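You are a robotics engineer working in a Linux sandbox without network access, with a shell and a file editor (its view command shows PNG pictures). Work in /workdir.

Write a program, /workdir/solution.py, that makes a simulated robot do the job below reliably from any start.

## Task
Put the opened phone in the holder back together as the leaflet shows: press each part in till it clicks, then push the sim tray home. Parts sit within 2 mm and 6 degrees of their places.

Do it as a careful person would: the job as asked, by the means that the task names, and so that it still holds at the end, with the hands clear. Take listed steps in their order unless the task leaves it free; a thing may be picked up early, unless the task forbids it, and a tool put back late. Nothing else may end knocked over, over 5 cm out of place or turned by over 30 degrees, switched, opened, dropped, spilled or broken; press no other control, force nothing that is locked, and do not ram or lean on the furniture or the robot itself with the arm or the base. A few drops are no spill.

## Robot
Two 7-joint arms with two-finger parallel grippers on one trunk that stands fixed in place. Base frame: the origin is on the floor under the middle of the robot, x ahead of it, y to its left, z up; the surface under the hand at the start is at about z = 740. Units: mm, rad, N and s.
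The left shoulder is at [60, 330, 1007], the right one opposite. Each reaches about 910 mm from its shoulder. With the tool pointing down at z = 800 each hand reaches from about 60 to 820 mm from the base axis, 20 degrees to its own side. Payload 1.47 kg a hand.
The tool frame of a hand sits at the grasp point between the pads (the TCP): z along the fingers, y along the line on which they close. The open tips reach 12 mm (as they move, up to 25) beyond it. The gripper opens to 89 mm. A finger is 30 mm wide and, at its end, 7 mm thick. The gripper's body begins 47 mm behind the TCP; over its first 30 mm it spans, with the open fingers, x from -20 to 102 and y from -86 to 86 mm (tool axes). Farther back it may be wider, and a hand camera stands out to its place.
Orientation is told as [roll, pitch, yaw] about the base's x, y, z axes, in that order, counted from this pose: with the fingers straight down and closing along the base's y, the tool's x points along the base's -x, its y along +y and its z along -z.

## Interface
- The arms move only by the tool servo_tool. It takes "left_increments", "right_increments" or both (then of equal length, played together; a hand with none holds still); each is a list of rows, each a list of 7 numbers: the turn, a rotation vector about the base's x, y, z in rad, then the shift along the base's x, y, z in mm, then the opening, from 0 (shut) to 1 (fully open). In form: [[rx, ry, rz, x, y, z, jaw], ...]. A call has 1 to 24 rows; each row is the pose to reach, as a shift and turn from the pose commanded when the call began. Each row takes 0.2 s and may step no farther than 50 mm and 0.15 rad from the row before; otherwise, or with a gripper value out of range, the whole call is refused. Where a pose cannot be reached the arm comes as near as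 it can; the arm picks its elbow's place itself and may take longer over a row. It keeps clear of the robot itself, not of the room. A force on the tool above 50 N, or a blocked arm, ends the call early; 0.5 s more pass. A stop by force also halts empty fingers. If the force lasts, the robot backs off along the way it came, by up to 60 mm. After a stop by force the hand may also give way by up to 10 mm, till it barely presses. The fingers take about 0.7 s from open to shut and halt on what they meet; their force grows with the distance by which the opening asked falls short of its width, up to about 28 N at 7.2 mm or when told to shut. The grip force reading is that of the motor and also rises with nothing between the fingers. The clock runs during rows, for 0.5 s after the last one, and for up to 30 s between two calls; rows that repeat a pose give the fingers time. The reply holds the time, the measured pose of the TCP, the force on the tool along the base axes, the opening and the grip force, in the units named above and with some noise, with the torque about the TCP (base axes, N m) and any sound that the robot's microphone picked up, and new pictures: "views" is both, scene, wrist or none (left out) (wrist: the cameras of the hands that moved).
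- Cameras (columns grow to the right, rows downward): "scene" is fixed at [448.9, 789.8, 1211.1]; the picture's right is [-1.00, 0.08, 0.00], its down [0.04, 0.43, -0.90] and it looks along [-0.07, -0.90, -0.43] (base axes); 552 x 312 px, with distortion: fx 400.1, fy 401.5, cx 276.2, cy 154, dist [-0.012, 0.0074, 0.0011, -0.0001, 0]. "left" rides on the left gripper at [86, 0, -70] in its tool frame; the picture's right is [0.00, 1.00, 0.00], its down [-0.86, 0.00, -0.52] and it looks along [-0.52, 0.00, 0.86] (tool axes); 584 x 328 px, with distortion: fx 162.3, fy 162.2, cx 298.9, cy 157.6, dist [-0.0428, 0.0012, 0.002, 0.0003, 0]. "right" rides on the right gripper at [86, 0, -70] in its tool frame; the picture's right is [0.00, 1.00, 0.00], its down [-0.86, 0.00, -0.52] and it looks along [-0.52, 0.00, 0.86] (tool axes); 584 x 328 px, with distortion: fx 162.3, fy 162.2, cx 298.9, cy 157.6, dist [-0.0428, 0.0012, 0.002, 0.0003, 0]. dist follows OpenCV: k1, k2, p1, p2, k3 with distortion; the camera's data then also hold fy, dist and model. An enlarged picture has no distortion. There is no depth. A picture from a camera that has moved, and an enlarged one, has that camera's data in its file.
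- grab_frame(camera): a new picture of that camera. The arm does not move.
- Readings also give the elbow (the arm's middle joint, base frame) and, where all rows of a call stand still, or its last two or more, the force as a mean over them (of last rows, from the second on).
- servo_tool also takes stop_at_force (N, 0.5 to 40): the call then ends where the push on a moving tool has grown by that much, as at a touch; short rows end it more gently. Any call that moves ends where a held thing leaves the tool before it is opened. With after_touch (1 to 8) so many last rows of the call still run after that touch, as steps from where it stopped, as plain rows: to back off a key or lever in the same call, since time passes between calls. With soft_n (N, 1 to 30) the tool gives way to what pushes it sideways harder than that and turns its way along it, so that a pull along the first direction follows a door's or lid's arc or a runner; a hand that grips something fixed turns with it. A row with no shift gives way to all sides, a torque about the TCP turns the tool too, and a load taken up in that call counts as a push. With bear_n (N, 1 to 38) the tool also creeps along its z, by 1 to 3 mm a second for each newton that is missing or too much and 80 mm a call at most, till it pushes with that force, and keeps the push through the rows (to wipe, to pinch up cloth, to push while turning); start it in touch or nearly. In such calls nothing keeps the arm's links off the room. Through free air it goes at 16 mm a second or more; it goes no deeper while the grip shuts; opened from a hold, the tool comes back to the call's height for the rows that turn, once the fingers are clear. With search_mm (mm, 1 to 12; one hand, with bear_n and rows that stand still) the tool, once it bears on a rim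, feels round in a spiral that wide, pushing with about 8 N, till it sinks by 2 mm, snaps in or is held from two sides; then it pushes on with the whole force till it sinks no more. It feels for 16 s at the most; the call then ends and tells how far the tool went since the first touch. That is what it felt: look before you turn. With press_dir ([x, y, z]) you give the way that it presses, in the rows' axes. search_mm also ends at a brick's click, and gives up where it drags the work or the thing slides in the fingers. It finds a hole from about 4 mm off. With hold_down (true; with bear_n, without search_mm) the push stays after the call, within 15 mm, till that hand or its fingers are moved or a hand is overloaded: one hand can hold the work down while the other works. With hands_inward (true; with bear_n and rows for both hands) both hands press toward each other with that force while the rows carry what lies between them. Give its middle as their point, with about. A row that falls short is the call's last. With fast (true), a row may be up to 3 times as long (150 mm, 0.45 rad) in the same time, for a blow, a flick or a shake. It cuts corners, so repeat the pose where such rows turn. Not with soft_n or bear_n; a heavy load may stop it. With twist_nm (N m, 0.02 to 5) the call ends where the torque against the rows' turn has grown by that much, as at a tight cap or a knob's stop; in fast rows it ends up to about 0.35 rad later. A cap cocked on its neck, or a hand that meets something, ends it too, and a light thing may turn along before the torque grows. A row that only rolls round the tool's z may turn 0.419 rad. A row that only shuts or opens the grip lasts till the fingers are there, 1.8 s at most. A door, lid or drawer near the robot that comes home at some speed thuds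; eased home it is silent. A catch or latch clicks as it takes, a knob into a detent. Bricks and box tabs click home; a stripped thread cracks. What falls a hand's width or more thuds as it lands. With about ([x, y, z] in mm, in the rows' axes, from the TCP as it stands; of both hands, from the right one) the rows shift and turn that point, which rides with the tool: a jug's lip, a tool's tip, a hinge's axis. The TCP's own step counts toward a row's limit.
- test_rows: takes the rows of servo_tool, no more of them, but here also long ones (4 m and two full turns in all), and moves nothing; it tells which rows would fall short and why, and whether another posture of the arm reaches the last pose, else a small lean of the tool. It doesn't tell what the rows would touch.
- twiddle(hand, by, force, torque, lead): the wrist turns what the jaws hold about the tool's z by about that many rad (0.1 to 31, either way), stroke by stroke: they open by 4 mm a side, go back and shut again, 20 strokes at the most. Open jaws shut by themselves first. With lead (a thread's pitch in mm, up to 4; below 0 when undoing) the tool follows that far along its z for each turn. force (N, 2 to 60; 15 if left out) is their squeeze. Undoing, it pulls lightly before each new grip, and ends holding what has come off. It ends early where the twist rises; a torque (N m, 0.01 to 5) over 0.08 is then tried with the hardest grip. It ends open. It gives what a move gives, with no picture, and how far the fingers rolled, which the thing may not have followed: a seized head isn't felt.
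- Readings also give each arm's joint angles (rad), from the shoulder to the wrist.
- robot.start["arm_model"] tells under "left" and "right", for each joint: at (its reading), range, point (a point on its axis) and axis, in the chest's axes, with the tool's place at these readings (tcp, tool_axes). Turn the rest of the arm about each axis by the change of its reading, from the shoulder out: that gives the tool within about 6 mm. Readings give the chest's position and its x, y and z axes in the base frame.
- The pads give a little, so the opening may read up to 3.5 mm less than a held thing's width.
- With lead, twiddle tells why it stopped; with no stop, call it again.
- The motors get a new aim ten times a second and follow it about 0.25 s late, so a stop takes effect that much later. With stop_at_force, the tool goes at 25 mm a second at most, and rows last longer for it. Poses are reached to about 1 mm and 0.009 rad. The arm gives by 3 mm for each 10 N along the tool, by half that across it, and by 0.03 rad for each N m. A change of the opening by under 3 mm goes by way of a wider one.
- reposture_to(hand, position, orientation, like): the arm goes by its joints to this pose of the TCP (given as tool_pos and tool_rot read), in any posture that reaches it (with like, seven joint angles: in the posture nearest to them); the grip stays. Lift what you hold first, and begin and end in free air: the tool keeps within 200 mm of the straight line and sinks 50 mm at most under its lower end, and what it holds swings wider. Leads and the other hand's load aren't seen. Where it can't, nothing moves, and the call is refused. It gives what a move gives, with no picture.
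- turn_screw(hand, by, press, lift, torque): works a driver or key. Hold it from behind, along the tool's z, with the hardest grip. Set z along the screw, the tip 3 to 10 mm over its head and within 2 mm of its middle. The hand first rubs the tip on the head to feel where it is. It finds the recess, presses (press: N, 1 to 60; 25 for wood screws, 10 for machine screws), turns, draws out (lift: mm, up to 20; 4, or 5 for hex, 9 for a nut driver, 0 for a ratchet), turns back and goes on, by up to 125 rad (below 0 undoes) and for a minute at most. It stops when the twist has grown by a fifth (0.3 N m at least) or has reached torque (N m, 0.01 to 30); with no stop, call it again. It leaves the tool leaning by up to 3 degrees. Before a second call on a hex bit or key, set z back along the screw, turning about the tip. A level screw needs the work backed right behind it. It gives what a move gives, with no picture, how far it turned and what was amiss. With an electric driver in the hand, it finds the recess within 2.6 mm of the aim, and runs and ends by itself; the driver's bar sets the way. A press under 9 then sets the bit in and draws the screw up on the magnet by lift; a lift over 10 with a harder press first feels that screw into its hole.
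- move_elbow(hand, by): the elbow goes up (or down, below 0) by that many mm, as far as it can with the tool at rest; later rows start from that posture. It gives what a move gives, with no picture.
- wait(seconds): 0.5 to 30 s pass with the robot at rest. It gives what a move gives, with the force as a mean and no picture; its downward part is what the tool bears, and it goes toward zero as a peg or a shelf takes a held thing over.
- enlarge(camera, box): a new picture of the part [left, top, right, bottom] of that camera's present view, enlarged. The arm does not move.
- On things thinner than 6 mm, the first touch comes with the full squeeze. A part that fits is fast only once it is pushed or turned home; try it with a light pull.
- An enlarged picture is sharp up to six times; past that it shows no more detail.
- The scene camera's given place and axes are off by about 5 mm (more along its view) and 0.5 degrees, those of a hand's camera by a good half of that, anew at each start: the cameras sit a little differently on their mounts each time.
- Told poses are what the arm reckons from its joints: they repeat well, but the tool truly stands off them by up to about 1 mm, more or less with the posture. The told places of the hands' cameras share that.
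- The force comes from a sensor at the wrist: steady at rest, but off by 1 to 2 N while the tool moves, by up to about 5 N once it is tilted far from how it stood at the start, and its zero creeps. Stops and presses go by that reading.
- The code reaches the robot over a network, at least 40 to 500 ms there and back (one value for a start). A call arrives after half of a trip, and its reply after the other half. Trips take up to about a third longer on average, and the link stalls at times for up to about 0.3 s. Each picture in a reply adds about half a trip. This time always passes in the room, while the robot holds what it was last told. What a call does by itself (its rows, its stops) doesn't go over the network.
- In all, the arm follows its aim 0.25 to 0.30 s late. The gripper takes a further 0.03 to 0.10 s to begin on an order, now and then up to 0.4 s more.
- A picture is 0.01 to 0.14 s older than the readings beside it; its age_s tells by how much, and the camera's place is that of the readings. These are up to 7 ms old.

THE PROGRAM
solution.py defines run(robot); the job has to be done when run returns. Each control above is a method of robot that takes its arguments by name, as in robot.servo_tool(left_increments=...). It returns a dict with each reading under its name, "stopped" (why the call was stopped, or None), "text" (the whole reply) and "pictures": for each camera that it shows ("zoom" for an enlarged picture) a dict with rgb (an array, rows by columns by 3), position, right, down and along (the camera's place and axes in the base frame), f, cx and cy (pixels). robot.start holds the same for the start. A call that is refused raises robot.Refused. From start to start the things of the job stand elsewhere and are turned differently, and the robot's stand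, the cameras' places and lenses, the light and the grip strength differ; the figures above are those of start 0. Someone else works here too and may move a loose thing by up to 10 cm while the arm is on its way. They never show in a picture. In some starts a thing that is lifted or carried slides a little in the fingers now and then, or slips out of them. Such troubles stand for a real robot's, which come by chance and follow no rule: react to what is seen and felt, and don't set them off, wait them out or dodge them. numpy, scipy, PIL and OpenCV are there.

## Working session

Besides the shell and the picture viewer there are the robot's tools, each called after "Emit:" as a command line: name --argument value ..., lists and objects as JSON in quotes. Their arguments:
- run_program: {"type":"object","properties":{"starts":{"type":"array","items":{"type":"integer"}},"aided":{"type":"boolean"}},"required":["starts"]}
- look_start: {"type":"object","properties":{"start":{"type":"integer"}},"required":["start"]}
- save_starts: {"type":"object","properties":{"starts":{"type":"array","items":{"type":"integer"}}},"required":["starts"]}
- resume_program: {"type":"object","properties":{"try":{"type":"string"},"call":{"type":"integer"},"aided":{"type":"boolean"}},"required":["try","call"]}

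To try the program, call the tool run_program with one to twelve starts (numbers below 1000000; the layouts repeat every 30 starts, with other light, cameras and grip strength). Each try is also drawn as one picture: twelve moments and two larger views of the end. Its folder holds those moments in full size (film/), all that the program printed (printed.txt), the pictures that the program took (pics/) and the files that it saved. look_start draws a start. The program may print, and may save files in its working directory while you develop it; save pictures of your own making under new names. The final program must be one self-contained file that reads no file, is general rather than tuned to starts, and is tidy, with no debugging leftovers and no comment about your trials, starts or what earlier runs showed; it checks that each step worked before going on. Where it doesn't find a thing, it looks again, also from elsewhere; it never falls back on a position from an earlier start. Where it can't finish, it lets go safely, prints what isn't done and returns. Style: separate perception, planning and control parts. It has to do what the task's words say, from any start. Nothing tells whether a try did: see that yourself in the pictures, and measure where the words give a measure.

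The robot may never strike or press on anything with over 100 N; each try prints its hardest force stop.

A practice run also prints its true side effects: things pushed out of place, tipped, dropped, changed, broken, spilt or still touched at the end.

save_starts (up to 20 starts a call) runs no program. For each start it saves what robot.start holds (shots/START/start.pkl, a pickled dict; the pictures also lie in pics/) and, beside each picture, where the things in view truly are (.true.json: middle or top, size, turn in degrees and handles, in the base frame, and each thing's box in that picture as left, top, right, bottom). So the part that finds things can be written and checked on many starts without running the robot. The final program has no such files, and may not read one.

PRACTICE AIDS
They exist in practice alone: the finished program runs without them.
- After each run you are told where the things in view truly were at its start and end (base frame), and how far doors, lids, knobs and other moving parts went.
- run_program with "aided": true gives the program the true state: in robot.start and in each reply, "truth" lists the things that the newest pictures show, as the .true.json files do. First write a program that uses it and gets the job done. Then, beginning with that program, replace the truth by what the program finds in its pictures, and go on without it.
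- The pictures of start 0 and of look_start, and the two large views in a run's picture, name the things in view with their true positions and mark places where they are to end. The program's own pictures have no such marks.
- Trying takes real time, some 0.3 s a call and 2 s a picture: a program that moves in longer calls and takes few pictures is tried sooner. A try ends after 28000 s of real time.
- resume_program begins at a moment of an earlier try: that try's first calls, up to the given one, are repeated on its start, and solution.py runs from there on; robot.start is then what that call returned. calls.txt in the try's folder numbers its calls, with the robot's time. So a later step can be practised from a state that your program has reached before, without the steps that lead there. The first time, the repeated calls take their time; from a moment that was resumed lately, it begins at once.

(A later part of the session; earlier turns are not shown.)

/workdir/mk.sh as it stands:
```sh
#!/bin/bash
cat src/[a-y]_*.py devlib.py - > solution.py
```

View /workdir/runs/062_start1020/film.png

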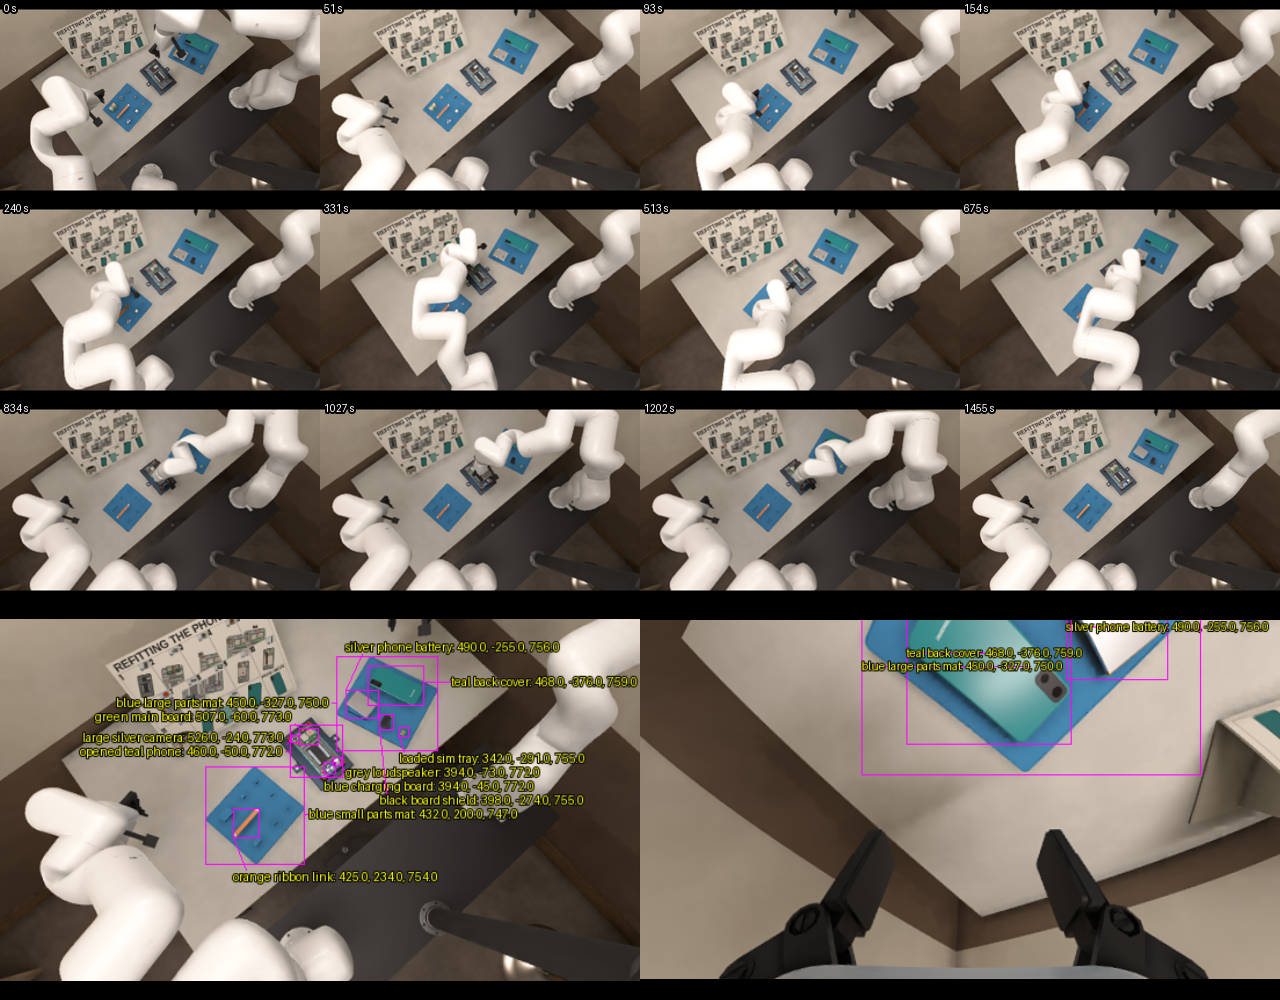

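```bash
cd /workdir && cat src/i_job.py
```

```text
# ---------------------------------------------------------------------------------------------------------------------
# The job: finding things
# ---------------------------------------------------------------------------------------------------------------------

MISS = {}


def note(*words):
    pass


class Finder:
    """Finds things with one arm. The arms reckon places a little differently, so each keeps its own measurements."""

    def __init__(self, robot, side, progress):
        self.arm, self.progress = Arm(robot, side, progress), progress
        self.reach = self.arm.reach
        self.rest = self.reach.facing((540, 450 * self.reach.outward, TABLE + 170))
        self.phone = self.mat = None
        self.part = None         # the part being worked on
        self.whereabouts = None  # where it was last, once it is off its pedestal
        self.held = None         # its pose in the hand's frame, while it is held
        self.beddings = 0        # how often it has been found near its place
        self.pushes = []         # the points from which it has been pushed
        self.overviews = {}      # the mat and the phone, as they were before each part was picked up

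    @property
    def table(self):
        return TABLE if self.phone is None else self.phone.origin[2] - PHONE_FLOOR

    @property
    def shape(self):
        return SHAPES[self.part.name]

    @property
    def seat(self):
        return self.phone * self.part.seat

    @property
    def middle(self):
        return at(*(self.phone.origin + self.mat.origin)[:2] / 2, self.table)

    def relief(self):
        return Relief(self.phone, self.mat, self.arm.side, self.progress.fitted, PARTS[PARTS.index(self.part) + 1:])

    def go(self, goal, opening=None):
        """Travel clear above everything on the table."""
        load = [self.held.place(box_points(self.shape))] if self.held else []
        self.arm.travel(goal, self.table + (43 if load else 51), load, opening)

    def park(self):
        self.go(self.rest, OPEN)

    def view_from(self, point, height, yaw=0.0):
        """Bring the open hand over a point, or as near to that as it reaches upright."""
        self.go(self.reach.upright((point[0], point[1], self.table + height), yaw), OPEN)

    def face(self, point, distance, yaw=0.0):
        """Point the open hand at a point, from that far above it."""
        self.go(self.reach.lean_to((0, 0, -distance), self.reach.facing(point, yaw)), OPEN)

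    def touch(self, point, slack, force=2.0, yaw=0.0):
        """Lower a corner of the shut fingers onto a point whose height is known within the slack. Gives its height."""
        pose = self.reach.lean_to(CORNER, self.reach.facing(point, yaw), PRESS_LEAN)
        self.go(pose.raised(slack + 6), 0)
        self.arm.move(pose.raised(slack), pace=4, stop_at_force=4)
        if not self.arm.feel([0, 0, -2 * slack - force], force):
            raise Trouble("the fingers felt nothing there")
        return self.arm.pose.place(CORNER)[2]

    def survey(self, name, z, near, yaw=0.0):
        """Find the phone or a mat in wide pictures, from several places if need be."""
        centre = near
        for shift in ((-120, 0), (-120, 0), (-200, 90), (-200, -90), (0, 0), (-60, 120), (-60, -120)):
            self.view_from(at(*centre[:2], 0, yaw).place([*shift, 0]), 230, yaw)
            match = locate(self.arm.look_around(), SHAPES[name], at(*near[:2], z), 260, np.pi, count=5)
            note("survey", name, match)
            if match.score > 0.55 and match.colour > 0.55:
                return match.pose
            centre = match.pose.origin if centre is near else near
        raise Trouble(f"the {name} is not to be seen")

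    def measure_phone(self):
        """Find the phone, and from it how the camera sits on the hand."""
        arm = self.arm
        for swing in (0, 0.25, -0.25):
            rough = self.progress.phone = self.survey("phone", TABLE + PHONE_FLOOR, self.progress.phone.origin)
            views = []
            for back, height, yaw in ((95, 130, 0), (13, 90, 2.5), (13, 90, 1.0), (13, 90, -0.7)):
                self.view_from(rough.place([-back, 0, 0]), height, (yaw + swing) * self.reach.outward)
                views.append(arm.look(rough * at(-13), 52))
            seen = locate(views[-1], SHAPES["battery bed"], rough, 16, 0.06, (9, 9, 9, 1e-3, 1e-3, 0.1)).pose
            mount, phone, accord = calibrate(views, rough, self.touch(seen.place([-30, 0, 0]), 10))
            note("phone", phone, mount * [1, 1, 1, 1e3, 1e3, 1e3], accord)
            if accord > 0.75:
                arm.mount, self.phone = mount, phone
                return
        raise Trouble("the pictures of the phone do not agree")

    def marks_in_sight(self, hand, part, gap):
        """The phone's marks that are not hidden with the hand and the part at these poses in the phone's frame."""
        marks, eye = phone_with(self.progress.fitted), self.arm.eye.nudged(self.arm.mount).origin
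        half = self.shape.body.length / 2, self.shape.body.width / 2
        shown = marks.only(lambda points: unhidden(hand.read(points), eye, gap, hand.inverse() * part, half))
        return shown if len(shown.points) > 0.3 * len(marks.points) and self.part is not COVER else None

    def refresh_phone(self, marks):
        """Measure the phone anew, since the arm's reckoning shifts with its posture. Tells whether it was seen."""
        view = self.arm.look_at(self.phone.place(marks.outline), 8)
        starts = [self.phone * at(u, v) for u, v in ((0, 0), (2.5, 0), (-2.5, 0), (0, 2.5), (0, -2.5))]
        match = max((fit([view], marks, start, self.phone, (3, 3, 3, 0.003, 0.003, 0.01)) for start in starts),
                    key=lambda match: match.score)
        note("approach", self.part.name, match, view, self.phone, dict(shown=marks.outline, n=len(self.progress.fitted)), self.arm.read("joint angles")[:3])
        near = np.linalg.norm(match.pose.origin - self.phone.origin) < 2
        seen = convincing(match, 0.5, 0.6) if near else convincing(match, 0.65, 0.8)
        if seen:
            self.phone = match.pose.levelled()
        return seen

    def inspect(self, guess):
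        """Look closely at the part's pedestal, and feel how high the part lies. Gives its pose, or None."""
        part = self.part
        self.face(guess.origin, 55)
        view = self.arm.look(guess, self.shape.radius + 10)
        match = locate(view, self.shape, guess, 10, 0.12 if part.symmetry else 0, (20, 20, 1, 1e-3, 1e-3, 0.5))
        note("inspect", part.name, match, view, guess)
        if not convincing(match):
            return None
        pose = view.slide(match.pose, self.touch(match.pose.place(part.crown), 4.5) - part.crown[2])
        note("felt", pose.origin[2] - self.table, "seen", match.pose.origin[2] - self.table)
        pose = fit([view], self.shape, pose, pose, LYING).pose
        self.mat = self.mat.shifted(pose.origin - guess.origin)
        return pose

    def find_on_mat(self):
        """The pose of the part on its pedestal, or None. Where it is not, the mat may have been moved."""
        pose = self.mat and self.inspect(self.mat * self.part.rest)
        if pose is None:
            last = self.mat or self.phone.shifted([0, 240 * self.reach.outward, 0])
            seen = self.survey(f"{self.arm.side} mat", self.table, last.origin, QUARTER * self.reach.outward)
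            self.mat = seen * at(yaw=wrap(seen.yaw - last.yaw, QUARTER) + last.yaw - seen.yaw)
            pose = self.inspect(self.mat * self.part.rest)
        return pose

    def face_seat(self):
        """Look down on the part's place; on that of the cover from the end with the lenses, which show how it lies."""
        self.face(self.seat.origin, 55, np.pi * (self.part is COVER))

    def find_in_phone(self, yaw):
        """The pose of the part where it lies near its place with about that yaw, or None."""
        arm, part, shape = self.arm, self.part, self.shape
        self.face_seat()
        marks = self.marks_in_sight(self.phone.inverse() * arm.pose, part.seat.raised(2), OPEN)
        if marks:
            self.refresh_phone(marks)
        guess = (self.seat * at(yaw=yaw - self.seat.yaw)).raised(1.2 if self.progress.owed > 0 else 0.2)
        view = arm.look(guess, shape.radius + NEAR)
        if part is COVER:  # its outline runs into the phone's
            shape = LENSES
        else:
            shape = shape.only(lambda points: view.covers(self.phone.raised(RIM), (75, 35), guess.place(points)))
        match = locate(view, shape, guess, NEAR, 0.35 if part.symmetry else 0, (9, 9, 0.25, 0.1, 0.1, 0.3), 4)
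        note("in phone", part.name, match, view, guess)
        return match.pose if convincing(match) else None

    def overlook(self):
        """A picture of the mat, the phone and all that lies round them."""
        self.face(self.middle.origin, 240)
        return self.arm.look_at(self.middle.place(list(product((-170, 170), (-230, 230), [0]))))

    def outlooks(self, points, yaws, back=0):
        """Where to hold the hand over, that far back from the points, to see them from those yaws; free views first."""
        relief, eye = self.relief(), self.arm.eye.raised(55).origin
        middle = np.maximum(points.mean(0), [-np.inf, -np.inf, self.table + 8])
        spots = []
        for yaw in yaws:
            tries = (self.reach.facing(at(*middle, yaw).place([-back, 0, 0]) - [x, 0, 0], yaw) for x in (0, 20, 40, 60))
            spots += islice((spot for spot in tries if relief.clearance(spot.raised(55), OPEN) > 3), 1)
        return sorted(spots, key=lambda spot: max(relief.hides(spot.place(eye), points), 0.1))

    def confirm(self, shape, pose):
        """Look closely at what may be the shape, from two sides. Gives its pose, or None if it is something else."""
        if pose.tilt > 0.5:
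            yaws = np.arctan2(*-pose.axes[1::-1, 2]) + np.array([-0.55, 0.55, 0, -1.1, 1.1])
        else:
            yaws = np.array([0, 1.4, 2.3, 3.2, 4.1, 4.9]) * self.reach.outward
        views, matches = [], []
        for spot in self.outlooks(pose.place(shape.outline), yaws, 55 * (pose.tilt > 1.1))[:2]:
            self.face(spot.origin, 55, spot.yaw)
            views.append(self.arm.look(at(*pose.origin), shape.radius + 14))
            starts = [pose, *search(views[-1], shape, pose, 14, 0.2, 2)]
            match = refit(views[-1:], shape, starts + [start * at(yaw=np.pi) for start in starts[1:2]], (8, 5, 3, 3))
            note("confirm", self.part.name, match, views[-1], pose, dict(under=shape is not self.shape))
            if not convincing(match):
                return None
            pose, matches = match.pose, [*matches, match]
        if len(views) < 2:
            return None
        match = refit(views, shape, [crossing(views, matches[0].pose, pose)], (8, 5, 3, 3))
        note("* both", self.part.name, match, match.pose.origin[2] - self.table, np.degrees(match.pose.tilt))
        if not convincing(match, 0.5, 0.62):
            match = agreement(*matches)
        return match.pose if match and self.relief().bears(match.pose.place(box_points(shape, count=9))) else None

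    def identify(self, point, pair):
        """The pose of the part if it lies near the point, on its top, its back or its side; else None.

        A pocket or a bolt looks much like a part's back, so above the ground a pair of overviews has to show a change.
        """
        for spot in self.outlooks(point + box_points(self.shape, 0, 5), np.array([0, 2.1, 4.2]) * self.reach.outward):
            self.face(spot.origin, 55 + self.shape.radius / 2, spot.yaw)
            view, scores = self.arm.look(at(*point), self.shape.radius + 18), [0]
            for shape, side in ((self.shape, at()), (self.shape.underside(), OVER)):
                match = recognise(view, shape, point)
                note("suspect", self.part.name, match, view, np.degrees(match.pose.tilt), dict(under=side is OVER, point=point))
                pose = convincing(match, 0.68) and self.confirm(shape, match.pose)
                doubtful = pose and pair and side is OVER and self.relief().height(pose.origin)[0] > self.table + 6
                if pose and (not doubtful or has_changed(pair, pose.place(shape.spots))):
                    return pose * side
                scores.append(match.score * (match.colour > 0.1 and not pose))
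            if max(scores) < 0.5:
                break
        return None

    def suspects(self, point, pair):
        """Where the part may have got to: first where something has changed, then where something stands out."""
        def spots(earlier, view, plane, radius, covered):
            def wanted(points):
                hidden = np.any([view.covers(frame, half, points) for frame, half in covered], axis=0)
                return ~hidden & (points[..., 0] > TABLE_FRONT) & (points[..., 0] < relief.limit - 40)

            found = blots(view, earlier, self.shape, plane.raised(9), radius, wanted)
            return [relief.sighted(view.camera.origin, spot) for spot in islice(found, 3)]

        def pedestals(parts):
            return [(self.mat * part.rest, SHAPES[part.name].half + 3) for part in parts if part.side == self.arm.side]

        relief, index, phone = self.relief(), PARTS.index(self.part), (self.phone.raised(RIM), (84, 40))
        if pair:
            known = pedestals([self.part]) if index in self.overviews else [phone, *pedestals(PARTS[:index + 1])]
            yield from spots(*pair, self.middle, 300, known)
        for spot in (point, (self.mat * self.part.rest).origin):
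            yield [*spot[:2], relief.height(spot)[0] + 2]
        bolts = [(self.phone * at(0, v, -20), (11, 11)) for v in (-73, 73)]
        for yaw in (QUARTER * self.reach.outward, 0):
            self.face([*point[:2], self.table], 260, yaw)
            view = self.arm.look(at(*point[:2], self.table), 200)
            note("hunt", self.part.name, view)
            known = [phone, *bolts, *pedestals(PARTS[index + 1:])]
            yield from spots(None, view, at(*point[:2], self.table), 200, known)

    def hunt(self, point):
        """The pose of the part, which was last known to be at a point."""
        pair, tried = None, []
        if self.overviews:
            pair = self.overviews.get(PARTS.index(self.part), self.overviews[min(self.overviews)]), self.overlook()
            note("hunt", self.part.name, pair[1])
            seen = locate(pair[1], SHAPES[f"{self.arm.side} mat"], self.mat, 110, 0.6)
            note("mat", seen, self.mat)
            if convincing(seen) and np.hypot(*(seen.pose.origin - self.mat.origin)[:2]) > 4:
                self.mat = seen.pose
        for spot in map(np.array, self.suspects(point, pair)):
            if all(np.linalg.norm((spot - other)[:2]) > 6 for other in tried):
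                tried.append(spot)
                pose = self.identify(spot, pair)
                if pose:
                    return pose
        raise Lost("it is nowhere to be seen")

    def see_in_hand(self, grip):
        """See how the part sits between the fingers. It may have slid down in them."""
        if not self.arm.holds(grip.width):
            raise Trouble("it left the fingers")
        guess = self.arm.pose * self.held
        view = self.arm.look(guess, self.shape.radius + 6)
        match = locate_held(view, self.shape, guess, self.held.axes[1])
        note("in hand", self.part.name, match, view, guess)
        if match.score > 0.5:
            self.held = self.arm.pose.inverse() * match.pose
```

```bash
cd /workdir && ls runs/062_start1020/pics/*.png | sed 's/.*\///' | tr '\n' ' ' | tail -c 1900; cat mont.py
```

```text
86_zoom.png 195_zoom.png 204_zoom.png 207_zoom.png 213_zoom.png 214_zoom.png 228_zoom.png 229_zoom.png 239_zoom.png 248_zoom.png 251_zoom.png 255_zoom.png 259_zoom.png 262_zoom.png 266_zoom.png 269_zoom.png 272_zoom.png 280_zoom.png 288_zoom.png 292_zoom.png 296_zoom.png 299_zoom.png 303_zoom.png 306_zoom.png 309_zoom.png 312_zoom.png 316_zoom.png 317_zoom.png 323_zoom.png 333_zoom.png 341_zoom.png 344_zoom.png 352_zoom.png 353_zoom.png 364_zoom.png 374_zoom.png 382_zoom.png 388_zoom.png 396_zoom.png 397_zoom.png 411_zoom.png 419_right.png 421_right.png 423_right.png 426_zoom.png 435_zoom.png 439_zoom.png 446_zoom.png 455_zoom.png 459_zoom.png 465_zoom.png 467_zoom.png 469_zoom.png 471_zoom.png 474_zoom.png 482_zoom.png 484_zoom.png 486_zoom.png 488_zoom.png 490_zoom.png 493_zoom.png 499_zoom.png 500_zoom.png 510_zoom.png 511_zoom.png 522_zoom.png 523_zoom.png 531_zoom.png 532_zoom.png 541_zoom.png 542_zoom.png 550_zoom.png 551_zoom.png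 559_zoom.png 560_zoom.png 575_zoom.png 577_zoom.png 579_zoom.png 581_zoom.png 584_zoom.png 586_zoom.png 589_zoom.png 602_zoom.png 604_zoom.png 607_zoom.png 610_zoom.png 613_zoom.png 620_zoom.png 623_zoom.png 625_zoom.png 627_zoom.png 630_zoom.png 633_zoom.png 647_zoom.png 648_zoom.png 656_zoom.png 657_zoom.png 666_zoom.png 667_zoom.png 676_zoom.png 677_zoom.png 685_zoom.png 686_zoom.png 699_zoom.png 700_zoom.png 713_zoom.png 715_zoom.png 717_zoom.png 719_zoom.png 727_zoom.png 728_zoom.png 736_zoom.png 737_zoom.png 746_zoom.png 747_zoom.png 755_zoom.png 756_zoom.png 768_zoom.png 769_zoom.png 776_zoom.png 777_zoom.png 786_zoom.png 787_zoom.png 795_zoom.png 796_zoom.png 804_zoom.png 805_zoom.png 813_zoom.png 814_zoom.png 826_zoom.png 827_zoom.png 836_zoom.png 837_zoom.png 845_zoom.png 846_zoom.png 854_zoom.png 855_zoom.png 863_zoom.png 864_zoom.png 876_zoom.png 878_zoom.png 880_zoom.png 883_zoom.png 885_zoom.png 887_zoom.png 890_zoom.png import sys,cv2,numpy as np
def mont(files,cols,out,rot=False,scale=1):
    ims=[cv2.imread(f) if isinstance(f,str) else f for f in files]
    h=max(i.shape[0] for i in ims); w=max(i.shape[1] for i in ims)
    ims=[cv2.copyMakeBorder(i[::-1,::-1] if rot else i,0,h-i.shape[0]+2,0,w-i.shape[1]+2,cv2.BORDER_CONSTANT) for i in ims]
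    while len(ims)%cols: ims.append(ims[0]*0)
    m=np.vstack([np.hstack(ims[i:i+cols]) for i in range(0,len(ims),cols)])
    if scale!=1: m=cv2.resize(m,None,fx=scale,fy=scale,interpolation=cv2.INTER_CUBIC if scale>1 else cv2.INTER_AREA)
    cv2.imwrite(out,m)
if __name__=='__main__':
    mont(sys.argv[5:],int(sys.argv[2]),sys.argv[1],sys.argv[3]=='r',float(sys.argv[4]))
```

```bash
cd /workdir && P=runs/062_start1020/pics; python mont.py pics/a.png 5 n 0.5 $(for i in 465 467 469 471 474 482 484 486 488 490 493 499 500 510 511 522 523 531 532 541 542 550 551 559 560 575 577 579 581 584 586 589 602 604 607; do echo $P/${i}_zoom.png; done)
```

```text
(no output)
```

View /workdir/pics/a.png

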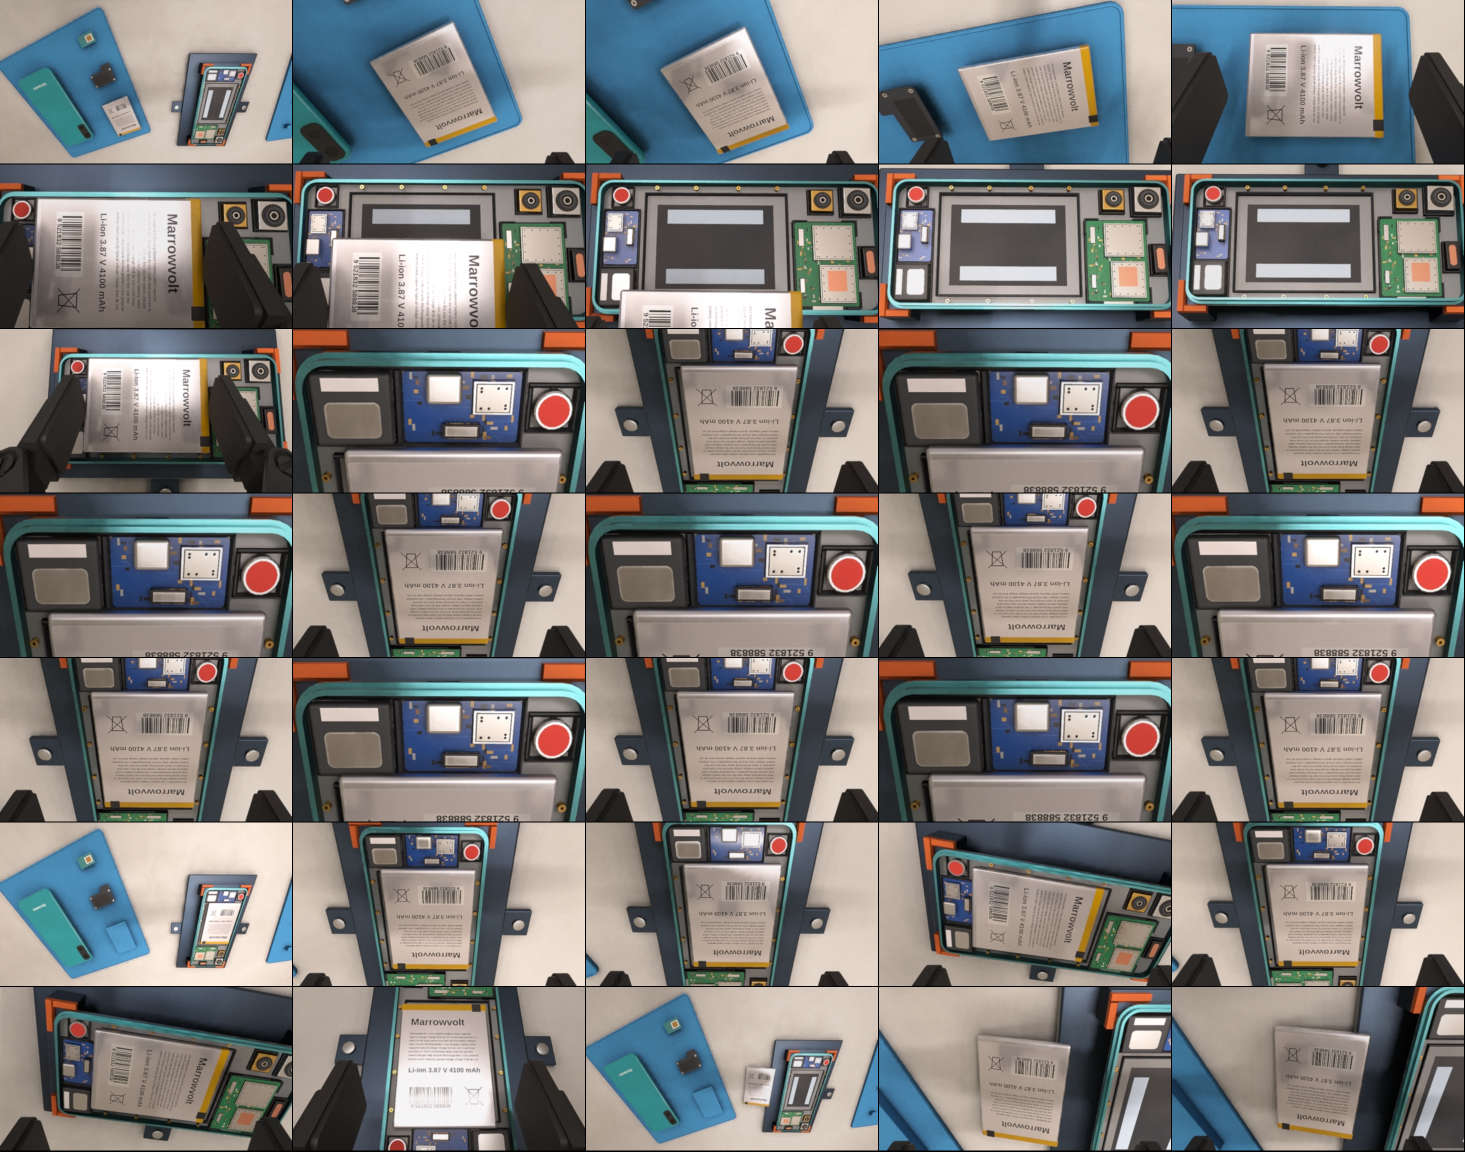

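```bash
cd /workdir && P=runs/062_start1020/pics; python mont.py pics/a.png 3 n 0.8 $P/419_right.png $P/421_right.png $P/423_right.png $(for i in 426 435 439 446 455 459; do echo $P/${i}_zoom.png; done); ls $P/*.png | sed 's/.*\///' | tr '\n' ' ' | head -c 900; cat src/f_locate.py | sed -n 1,116p
```

```text
000_left.png 000_right.png 000_scene.png 011_right.png 014_right.png 017_zoom.png 020_zoom.png 022_zoom.png 025_zoom.png 039_left.png 041_zoom.png 044_zoom.png 046_zoom.png 049_zoom.png 058_left.png 061_zoom.png 072_zoom.png 076_zoom.png 082_zoom.png 084_zoom.png 091_zoom.png 092_zoom.png 103_zoom.png 112_zoom.png 116_zoom.png 123_zoom.png 124_zoom.png 139_zoom.png 140_zoom.png 149_zoom.png 158_zoom.png 161_zoom.png 170_zoom.png 171_zoom.png 185_zoom.png 186_zoom.png 195_zoom.png 204_zoom.png 207_zoom.png 213_zoom.png 214_zoom.png 228_zoom.png 229_zoom.png 239_zoom.png 248_zoom.png 251_zoom.png 255_zoom.png 259_zoom.png 262_zoom.png 266_zoom.png 269_zoom.png 272_zoom.png 280_zoom.png 288_zoom.png 292_zoom.png 296_zoom.png 299_zoom.png 303_zoom.png 306_zoom.png 309_zoom.png 312_zoom.png 316_zoom.png 317_zoom.png 323_zoom.png 333_zoom.png 341_zoom.png 344_zoom.png 352_zoom.png 353_zoom.png

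SHAPES = {name: Shape(slabs) for name, slabs in LOOKS.items()}
LENSES = SHAPES["cover"].only(lambda points: points[:, 2] > 4)
OVER = at(roll=np.pi)

LYING = (20, 20, 0.02, 1e-3, 1e-3, 0.5)  # spreads of a pose: flat, at a known height
FLAT = (5, 5, 5, 1e-3, 1e-3, 0.3)        # flat, at any height
LOOSE = (5, 5, 5, 0.3, 0.3, 0.3)         # lying anyhow
TILTS = (0.5, 0.95, 1.45)


def side_shown(view, shape, pose):
    """The side of a shape at a pose that the camera sees, and that side's frame in the shape's."""
    return (shape, at()) if pose.read(view.camera.origin)[2] > 0 else (shape.underside(), OVER)


def locate(view, shape, guess, radius, swing, freedom=LYING, count=3):
    """The best match of a shape within `radius` and `swing` of the guess."""
    shape, side = side_shown(view, shape, guess)
    guess, near = guess * side, swing < 1 and radius < 20
    match = best(fit([view], shape, start, guess if near else start, freedom)
                 for start in search(view, shape, guess, radius, swing, count))
    return match._replace(pose=match.pose * side)


def locate_held(view, shape, guess, across):
    """The match of a shape held at about that pose, by pads that close along a direction of its frame.

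    Its size tells little about its distance, so it is taken to have slid only where that fits clearly better.
    """
    def attempt(*spreads):
        return best(fit([view], shape, start, guess, (*spreads, 0.1, 0.1, 0.02)) for start in starts)

    starts = [guess.nudged([0, 0, 0, *roll * np.cross(across, [0, 0, 1])]) for roll in (0, 0.12, -0.12)]
    starts += search(view, shape, guess, 5, 0, 3)
    pinched = abs(across[:2])
    firm, sunk, loose = attempt(*1.5 - pinched, 0.25), attempt(*0.15 + pinched / 4, 3), attempt(*6 - 4 * pinched, 3)
    match = sunk if sunk.score > firm.score + 0.08 and sunk.pose.origin[2] < guess.origin[2] - 1 else firm
    return loose if match.score < 0.6 and loose.score > match.score + 0.08 else match


def blots(view, earlier, shape, plane, radius, wanted):
    """The wanted points of a plane where something of the shape's colours has turned up since an earlier picture, or,
    with no such picture, stands out from its surroundings."""
    image, shown = view.plan(plane, radius, 1.0)
    rows, columns = np.mgrid[-radius:radius + 1, -radius:radius + 1]
    shown &= wanted(plane.place(np.stack([columns, rows, 0 * rows], -1)))
    size = int(np.clip(min(shape.body.length, shape.body.width), 7, 30))
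    if earlier:
        ground, known = earlier.plan(plane, radius, 1.0)
        shown &= known
        exposure = np.median((image / np.maximum(ground, 1))[shown & (image.max(2) < 225)], axis=0)
        ground = np.minimum(ground * exposure, image.max((0, 1)))
    else:
        ground = cv2.medianBlur(np.clip(image, 0, 255).astype(np.uint8), 4 * size + 1).astype(np.float32)
    now, ground, near = np.sqrt(abs(image)), np.sqrt(abs(ground)), np.ones((3, 3))
    change = np.maximum(np.maximum(now - cv2.dilate(ground, near), cv2.erode(ground, near) - now), 0)
    alike = np.min([np.linalg.norm(tint(image) - tint(s.colour), axis=2) for s in shape.slabs], axis=0) < 0.08
    sharp, was_sharp = (np.linalg.norm(cv2.morphologyEx(plan, cv2.MORPH_GRADIENT, near), axis=2)
                        for plan in (now, ground))
    outlined = cv2.dilate(sharp - cv2.dilate(was_sharp, near), np.ones((size, size))) > 1  # shadows have soft edges
    merit = np.minimum(np.linalg.norm(change, axis=2), 1.5) * alike * outlined * shown
    merit = cv2.GaussianBlur(merit, (0, 0), size / 3)
    while merit.max() > 0.22:
        labels = cv2.connectedComponents((merit > merit.max() / 2).astype(np.uint8))[1]
        blot = labels == labels.flat[merit.argmax()]
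        note("blot", merit.max(), plane.place([columns[blot].mean(), rows[blot].mean(), 0]))
        yield plane.place([columns[blot].mean(), rows[blot].mean(), 0])
        merit[cv2.dilate(blot.astype(np.uint8), np.ones((2 * size, 2 * size))) > 0] = 0


def has_changed(views, points):
    """Whether two pictures differ at most of these points, or do not show them."""
    pixels = [view.project(points) for view in views]
    before, after = (np.sqrt(abs(view.sample(where[None])[0]) / np.median(view.image))
                     for view, where in zip(views, pixels))
    return not views[0].inside(pixels[0]).all() or np.median(np.linalg.norm(after - before, axis=1)) > 0.075


def refit(views, shape, starts, reaches):
    """The best match from any of these poses: a flat one, unless a tilted one is clearly better."""
    flat = best(fit(views, shape, start.levelled(), start.levelled(), FLAT, reaches) for start in starts)
    loose = best(fit(views, shape, start, start, LOOSE, reaches) for start in (flat.pose, *starts))
    return loose if loose.score > flat.score + 0.06 else flat


def crossing(views, first, second):
    """The second of two poses, each seen in one picture, moved to where the two lines of sight meet."""
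    eyes = [view.camera.origin for view in views]
    rays = np.column_stack([first.origin - eyes[0], eyes[1] - second.origin])
    return Frame(eyes[1] - np.linalg.lstsq(rays, eyes[1] - eyes[0], rcond=None)[0][1] * rays[:, 1], second.axes)


def agreement(first, second):
    """The match half way between two good ones that are nearly the same, else None."""
    step = first.pose.step_to(second.pose)
    alike = np.linalg.norm(step[:3]) < 3 and np.linalg.norm(step[3:]) < 0.08
    good = convincing(first, 0.85, 0.62) and convincing(second, 0.85, 0.62)
    return first._replace(pose=first.pose.nudged(step / 2)) if alike and good else None


def recognise(view, shape, point):
    """The best match of a shape that lies anyhow near a point."""
    radius, sight = 8 + 0.5 * shape.radius, (view.camera.origin - point) / np.linalg.norm(view.camera.origin - point)
    flat = refit([view], shape, search(view, shape, at(*point), radius, np.pi, 3), (8, 5, 3, 3))
    if flat.score > 0.85:
        return flat
    planes = [at(*point, yaw, tilt) for tilt in TILTS
              for yaw in np.linspace(0, 2 * np.pi, 1 + int(14 * np.sin(tilt)), False)]
    starts = [start for plane in planes if plane.axes[:, 2] @ sight > 0.3
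              for start in search(view, shape, plane, radius, np.pi, 2)]
    tilted = best(fit([view], shape, start, start, LOOSE, (14, 8, 4)) for start in starts)
    tilted = fit([view], shape, tilted.pose, tilted.pose, LOOSE)
    return tilted if tilted.score > flat.score + 0.06 else flat
```

View /workdir/pics/a.png

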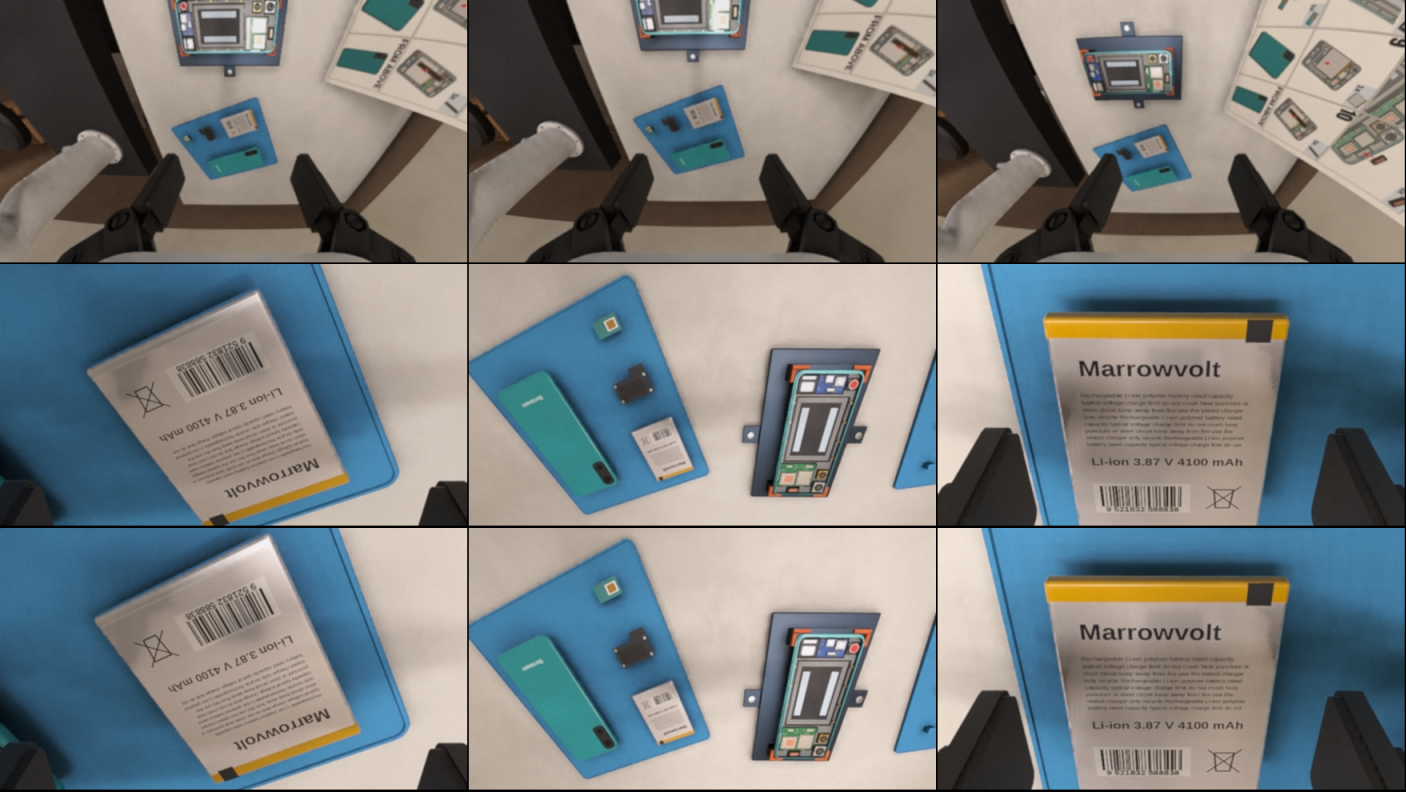

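```bash
cd /workdir && (cat tail_t.py; echo "LIMIT=150; ONLY=['battery']") | ./mk.sh; cat tail_t.py; cat src/k_run.py; sed -n 1,400p src/e_shape.py
```

```text
ONLY=None; DROPS={}; FLIP=[]; STOP=None
_Fitter=Fitter
class Fitter(_Fitter):
    def fit(s,part):
        if ONLY and part.name not in ONLY: return
        print('=====',part.name,'%.0f/%.0fs'%(s.arm.reply['clock'],_time.time()-_T0)); s.flip=part.name in FLIP
        try: super().fit(part); RES.append(part.name+':True')
        except Trouble as t:
            print('TROUBLE',t); RES.append(part.name+':False'); note('* TRUTH',truth_of(s,part))
            if not ONLY: raise
    def hunt(s,point):
        try: p=super().hunt(point)
        except Trouble:
            s.overlook(); note('* TRUTH',truth_of(s,s.part),point); raise
        t=truth_of(s,s.part); c=p.place(box_points(s.shape).mean(0))
        note('* found',s.phone.read(c)+[0,0,PHONE_FLOOR],'tilt %.0f'%np.degrees(p.tilt),*(('err',np.round(c-t[0]['centre']),'true tilt',t[0]['tilt']) if t else ()),'%.0fs'%(_time.time()-_T0))
        return p
    def drop(s,f):
        a=s.arm; f,side=f if isinstance(f,tuple) else (f,0); r=s.mat*s.part.rest; e=s.seat
        now=a.aim*s.held; d=e.origin-r.origin; d[2]=0; d/=np.linalg.norm(d)
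        P=at(*(r.origin+f*(e.origin-r.origin)+[side,0,0]),now.yaw+min(f,1)*wrap(e.yaw-now.yaw)*s.first)*now.levelled().inverse()*now
        s.first=0
        g=P*s.held.inverse()
        if not s.reach.allows(g): g=a.aim.shifted(P.origin-now.origin)
        g=g.raised(s.table+43-min(g.place(hand_points(0))[:,2].min(),(g*s.held).place(box_points(s.shape))[:,2].min()))
        s.go(g.shifted(-25*d)); w=a.gap+5; note('* DROP',f,side)
        try: a.play([g.shifted(k*d) for k in (-20,0,20,30,30)],[a.opening,w,w,w,w])
        except Trouble: pass
        a.opening=w
        raise Trouble('dropped on purpose')
    def lift(s,grip,held):
        super().lift(grip,held); s.first=not grip.slack
        if DROPS.get(s.part.name): s.drop(DROPS[s.part.name].pop(0))
    def advance(s,pose,failures):
        if s.flip:
            s.flip=False; s.arm.move(s.arm.aim)
            fake=pose*at(z=s.shape.body.top)*OVER
            for _ in range(2):
                grip,_=([(g,None) for g in sorted(pinches_of(s.reach,s.relief(),s.part,fake),key=lambda g:laying(s.part,g.hand)[1])]+[(0,0)])[0]
                if not grip: raise TimeUp
                s.pick(fake,grip); s.lay_down(); fake=s.whereabouts
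                if fake.tilt<1: break
            note('* FLIPPED'); s.whereabouts=fake.levelled(); return False
        return super().advance(pose,failures)
    def measure_phone(s):
        if not ONLY or any(p.side==s.arm.side and p.name in ONLY for p in PARTS): super().measure_phone()
_run=run
def run(robot):
    try: _run(robot)
    except TimeUp: RES.append('TIME UP')
    summary(); _print('real %.0f s'%(_time.time()-_T0))


def assemble(hands):
    for hand in hands.values():
        hand.arm.unwind(hand.rest)
        hand.park()
    working = None
    for side, part in [(side, None) for side in hands] + [(part.side, part) for part in PARTS]:
        if working and working is not hands[side]:
            working.park()
        working = hands[side]
        if part:
            working.fit(part)
        else:
            working.measure_phone()


def run(robot):
    progress = Progress()
    hands = {side: Fitter(robot, side, progress) for side in ("right", "left")}
    try:
        assemble(hands)
        print("The phone is back together.")
    except Trouble as trouble:
        undone = [part.name for part in PARTS if part not in progress.fitted]
        print(f"Stopped at the {undone[0]}: {trouble}. Not done: {', '.join(undone)}.")
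    for hand in hands.values():
        with suppress(Trouble):
            hand.let_go()
            hand.park()


STEEP = 0.6  # the cosine of the tilt from which a face counts as steep


def tint(colours):
    """Colours without their brightness; dark ones count as nearly grey."""
    colours = np.asarray(colours, float)
    return (colours + 12) / (colours.sum(-1, keepdims=True) + 36)


def slab_at(slabs, points):
    """The uppermost slab at each point, or -1."""
    found = np.full(points.shape[:-1], -1)
    for i, s in enumerate(slabs):
        over = np.maximum(abs(points - [s.u, s.v]) - (np.array([s.length, s.width]) / 2 - s.corner), 0)
        found[np.hypot(over[..., 0], over[..., 1]) <= s.corner] = i
    return found


class Shape:
    """What a thing looks like: slabs with rounded corners, listed from the lowest up, and points along their edges."""

    def __init__(self, slabs):
        self.slabs = [Slab(*s) for s in slabs]
        self.body, self.plain = self.slabs[0], False
        colours = np.array([s.colour for s in self.slabs], float)
        tables = []
        for i, slab in enumerate(self.slabs):
            points, normals = self.rim(slab, np.clip((slab.length + slab.width) / 30, 0.5, 2.5))
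            inner, outer = (slab_at(self.slabs, points + side * normals) for side in (-0.2, 0.2))
            contrast = (colours[outer] - colours[i]) * (outer >= 0)[:, None]
            keep = (inner == i) & (outer < i) & ((outer < 0) | contrast.any(1))
            heights = np.tile([slab.bottom, slab.top], (len(points), 1))
            tables.append(np.column_stack([points, normals, heights, contrast])[keep])
        self.points, self.normals, self.heights, contrast = np.split(np.vstack(tables), [2, 4, 6], axis=1)
        self.contrast = contrast / np.maximum(np.linalg.norm(contrast, axis=1, keepdims=True), 1)
        self.radius, self.half = np.hypot(*self.points.T).max(), abs(self.points).max(0)
        spots = np.mgrid[-1:1:31j, -1:1:31j].reshape(2, -1).T * (self.half - 0.5)
        owner = slab_at(self.slabs, spots)
        self.spots = np.column_stack([spots, [self.slabs[i].top for i in owner]])[owner >= 0]
        self.tints = tint(colours[owner[owner >= 0]])

    @staticmethod
    def rim(slab, spacing):
        """Points along a slab's outline and the outward normals there; sharp corners are left out."""
        half = np.array([slab.length, slab.width]) / 2 - slab.corner
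        points, normals = [], []
        for quarter in range(4):
            normal = np.round(turn(quarter * QUARTER)[:2, 0])
            along = np.array([-normal[1], normal[0]])
            reach = abs(along) @ half
            count = int(round(2 * reach / spacing))
            for t in (np.arange(count) + 0.5) / max(count, 1) * 2 - 1:
                points.append(normal * (half + slab.corner) + along * t * max(reach - 0.2, 0))
                normals.append(normal)
            count = int(round(slab.corner * QUARTER / spacing)) if slab.corner > 0.9 else 0
            for angle in (quarter + (np.arange(count) + 0.5) / max(count, 1)) * QUARTER:
                normals.append(turn(angle)[:2, 0])
                points.append((normal + along) * half + slab.corner * normals[-1])
        return np.array(points) + [slab.u, slab.v], np.array(normals)

    @property
    def outline(self):
        return np.column_stack([self.points, self.heights[:, 1]])

    def only(self, test):
        """The shape cut down to the points that pass a test."""
        shape, keep = copy.copy(self), test(self.outline)
        shape.spots, shape.tints = self.spots[test(self.spots)], self.tints[test(self.spots)]
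        shape.points, shape.normals = self.points[keep], self.normals[keep]
        shape.heights, shape.contrast = self.heights[keep], self.contrast[keep]
        return shape

    def underside(self):
        """The shape seen from below, in its frame turned over about u. That face is plain, so its whole rim counts."""
        lowest = [s for s in self.slabs if s.bottom == self.body.bottom]
        back = Shape([s._replace(v=-s.v, bottom=-s.top, top=-s.bottom) for s in lowest])
        back.points, back.normals = np.tile(back.points, (2, 1)), np.tile(back.normals, (2, 1))
        back.contrast = np.tile(back.contrast, (2, 1))
        back.heights, back.plain = np.vstack([back.heights, back.heights[:, [1, 1]]]), True
        return back

    def edges(self, eye):
        """The edge points as seen from a point of the shape's frame: a slab's foot toward the eye, else its top."""
        facing = ((eye[:2] - self.points) * self.normals).sum(1) > 0
        return np.column_stack([self.points, np.where(facing, *self.heights.T)])

    def likeness(self, view, pose):
        """The share of the shape's top that has its colours in the picture.

        A steep face gets little light. A plain back may also be dark grey, and where it is steep it mirrors the ground.
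        """
        pixels, steep = view.project(pose.place(self.spots)), abs(pose.axes[2, 2]) < STEEP
        colours, shown = view.sample(pixels[None])[0], view.inside(pixels)
        alike = np.linalg.norm(tint(colours) - self.tints, axis=1) < (0.18 if steep else 0.1)
        dark = (np.linalg.norm(tint(colours) - tint(BLACK), axis=1) < 0.06) & (colours.mean(1) < 95)
        return (alike | (dark | steep) & self.plain)[shown].sum() / max(shown.sum(), 1)


class Trace:
    """The edges of a picture that lie within `reach` pixels of where a shape at a pose has its own."""

    def __init__(self, view, shape, pose, reach):
        points = shape.edges(pose.read(view.camera.origin))
        normals = np.column_stack([shape.normals, np.zeros(len(points))])
        pixels = view.project(pose.place(points))
        along = view.project(pose.place(points + 0.1 * np.cross([0, 0, 1], normals))) - pixels
        along /= np.maximum(np.linalg.norm(along, axis=1, keepdims=True), 1e-9)
        across = np.stack([-along[:, 1], along[:, 0]], 1)
        across *= np.sign(((view.project(pose.place(points + 0.1 * normals)) - pixels) * across).sum(1, keepdims=True))
        steps = np.arange(-reach - 1, reach + 1.01, 0.5)
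        lines = pixels[:, None] + steps[:, None] * across[:, None]
        profile = np.mean([view.sample(lines + side * along[:, None]) for side in (-1.2, 0, 1.2)], axis=0)
        change, steps = profile[:, 2:] - profile[:, :-2], steps[1:-1]
        strength = np.where(shape.contrast.any(1)[:, None], (change * shape.contrast[:, None]).sum(2),
                            np.linalg.norm(change, axis=2))
        middle = strength[:, 1:-1]
        peak = (middle >= strength[:, :-2]) & (middle > strength[:, 2:]) & (middle > 3)
        merit = np.sqrt(abs(middle)) * peak * np.exp(-0.5 * (steps[1:-1] / reach) ** 2)
        rows, edge = np.arange(len(pixels)), merit.argmax(1) + 1
        before, top, after = (strength[rows, edge + k] for k in (-1, 0, 1))
        offset = steps[edge] + np.clip((before - after) / np.minimum(before - 2 * top + after, -1e-6), -2, 2) / 4
        shown = view.inside(pixels, 3)
        found = shown & peak.any(1)
        self.view, self.points, self.across = view, points[found], across[found]
        self.pixels = (pixels + offset[:, None] * across)[found]
        self.expected = max(shown.sum(), len(points) / 3)

    def errors(self, pose, camera=None):
        return ((self.view.project(pose.place(self.points), camera) - self.pixels) * self.across).sum(1)


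Match = namedtuple("Match", "pose score colour")


def fit(views, shape, start, prior, freedom, reaches=(8, 5, 3, 3)):
    """Lay the shape's edges on those of the pictures, from the pose `start`.

    The pose is held to `prior` by the six spreads in `freedom`. The match tells the shares of edges and of colours
    that agree, in the picture where they are least.
    """
    def errors(step):
        pose = prior.nudged(step)
        return np.concatenate([trace.errors(pose) for trace in traces])

    step, freedom = prior.step_to(start), np.array(freedom, float)
    for reach in reaches:
        traces = [Trace(view, shape, prior.nudged(step), reach) for view in views]
        for _ in range(3):
            now = errors(step)
            slopes = np.stack([errors(step + d) - now for d in np.eye(6) * 1e-4], 1) * 1e4
            weights = 150 / traces[0].expected / (1 + (now / (reach / 5)) ** 2)
            step -= np.linalg.solve(slopes.T * weights @ slopes + np.diag(freedom ** -2),
                                    slopes.T * weights @ now + step / freedom ** 2)
    pose = prior.nudged(step)
    return Match(pose, min((abs(trace.errors(pose)) < 1).sum() / trace.expected for trace in traces),
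                 min(shape.likeness(view, pose) for view in views))


def best(matches):
    return max(matches, key=lambda match: match.score + match.colour / 2)


def convincing(match, score=0.6, colour=0.45):
    """Whether the edges and the colours agree; those of a steep face count for less."""
    return match.score > score and match.colour > (colour if abs(match.pose.axes[2, 2]) > STEEP else 0.35)


def search(view, shape, guess, radius, swing, count):
    """The likeliest poses of the shape within `radius` and `swing` of the guess, by how the edges run."""
    cell = max(shape.radius / 32, radius / 300, 0.3, 0.7 / view.scale(guess.origin))
    half, span = int(shape.radius / cell + 5 / cell) + 2, int(radius / cell) + 1
    level = shape.heights.mean()
    image, shown = view.plan(guess * at(z=level), span + half, cell)
    image = np.sqrt(np.maximum(image, 0))
    dx, dy = (cv2.Sobel(image, cv2.CV_32F, *order) / 8 for order in ((1, 0), (0, 1)))
    xx, xy, yy = (dx * dx).sum(2), (dx * dy).sum(2), (dy * dy).sum(2)
    grain = np.stack([xx - yy, 2 * xy], -1) * (shown / (xx + yy + 0.1))[..., None].astype(np.float32)
    yaws = np.linspace(-swing, swing, 2 * int(np.ceil(swing * shape.radius / cell / 2.2)) + 1)
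    scores = []
    for yaw in yaws:
        eye = (guess * at(yaw=yaw)).read(view.camera.origin)
        points = shape.edges(eye)
        points += (points - eye) * ((level - points[:, 2]) / (points[:, 2] - eye[2]))[:, None]
        column, row = np.clip(np.round((points @ turn(yaw).T)[:, :2] / cell).astype(int), -half, half).T + half
        angle = 2 * (np.arctan2(shape.normals[:, 1], shape.normals[:, 0]) + yaw)
        pattern = np.zeros((2 * half + 1, 2 * half + 1, 2), np.float32)
        np.add.at(pattern, (row, column), np.stack([np.cos(angle), np.sin(angle)], 1))
        scores.append(cv2.matchTemplate(grain, cv2.GaussianBlur(pattern, (0, 0), 0.7), cv2.TM_CCORR))
    scores, poses = np.array(scores), []
    for _ in range(count):
        index, row, column = np.unravel_index(scores.argmax(), scores.shape)
        poses.append(guess * at((column - span) * cell, (row - span) * cell, 0, yaws[index]))
        scores[abs(wrap(yaws - yaws[index])) < 0.5, max(row - 4, 0):row + 5, max(column - 4, 0):column + 5] = -np.inf
    return poses
```

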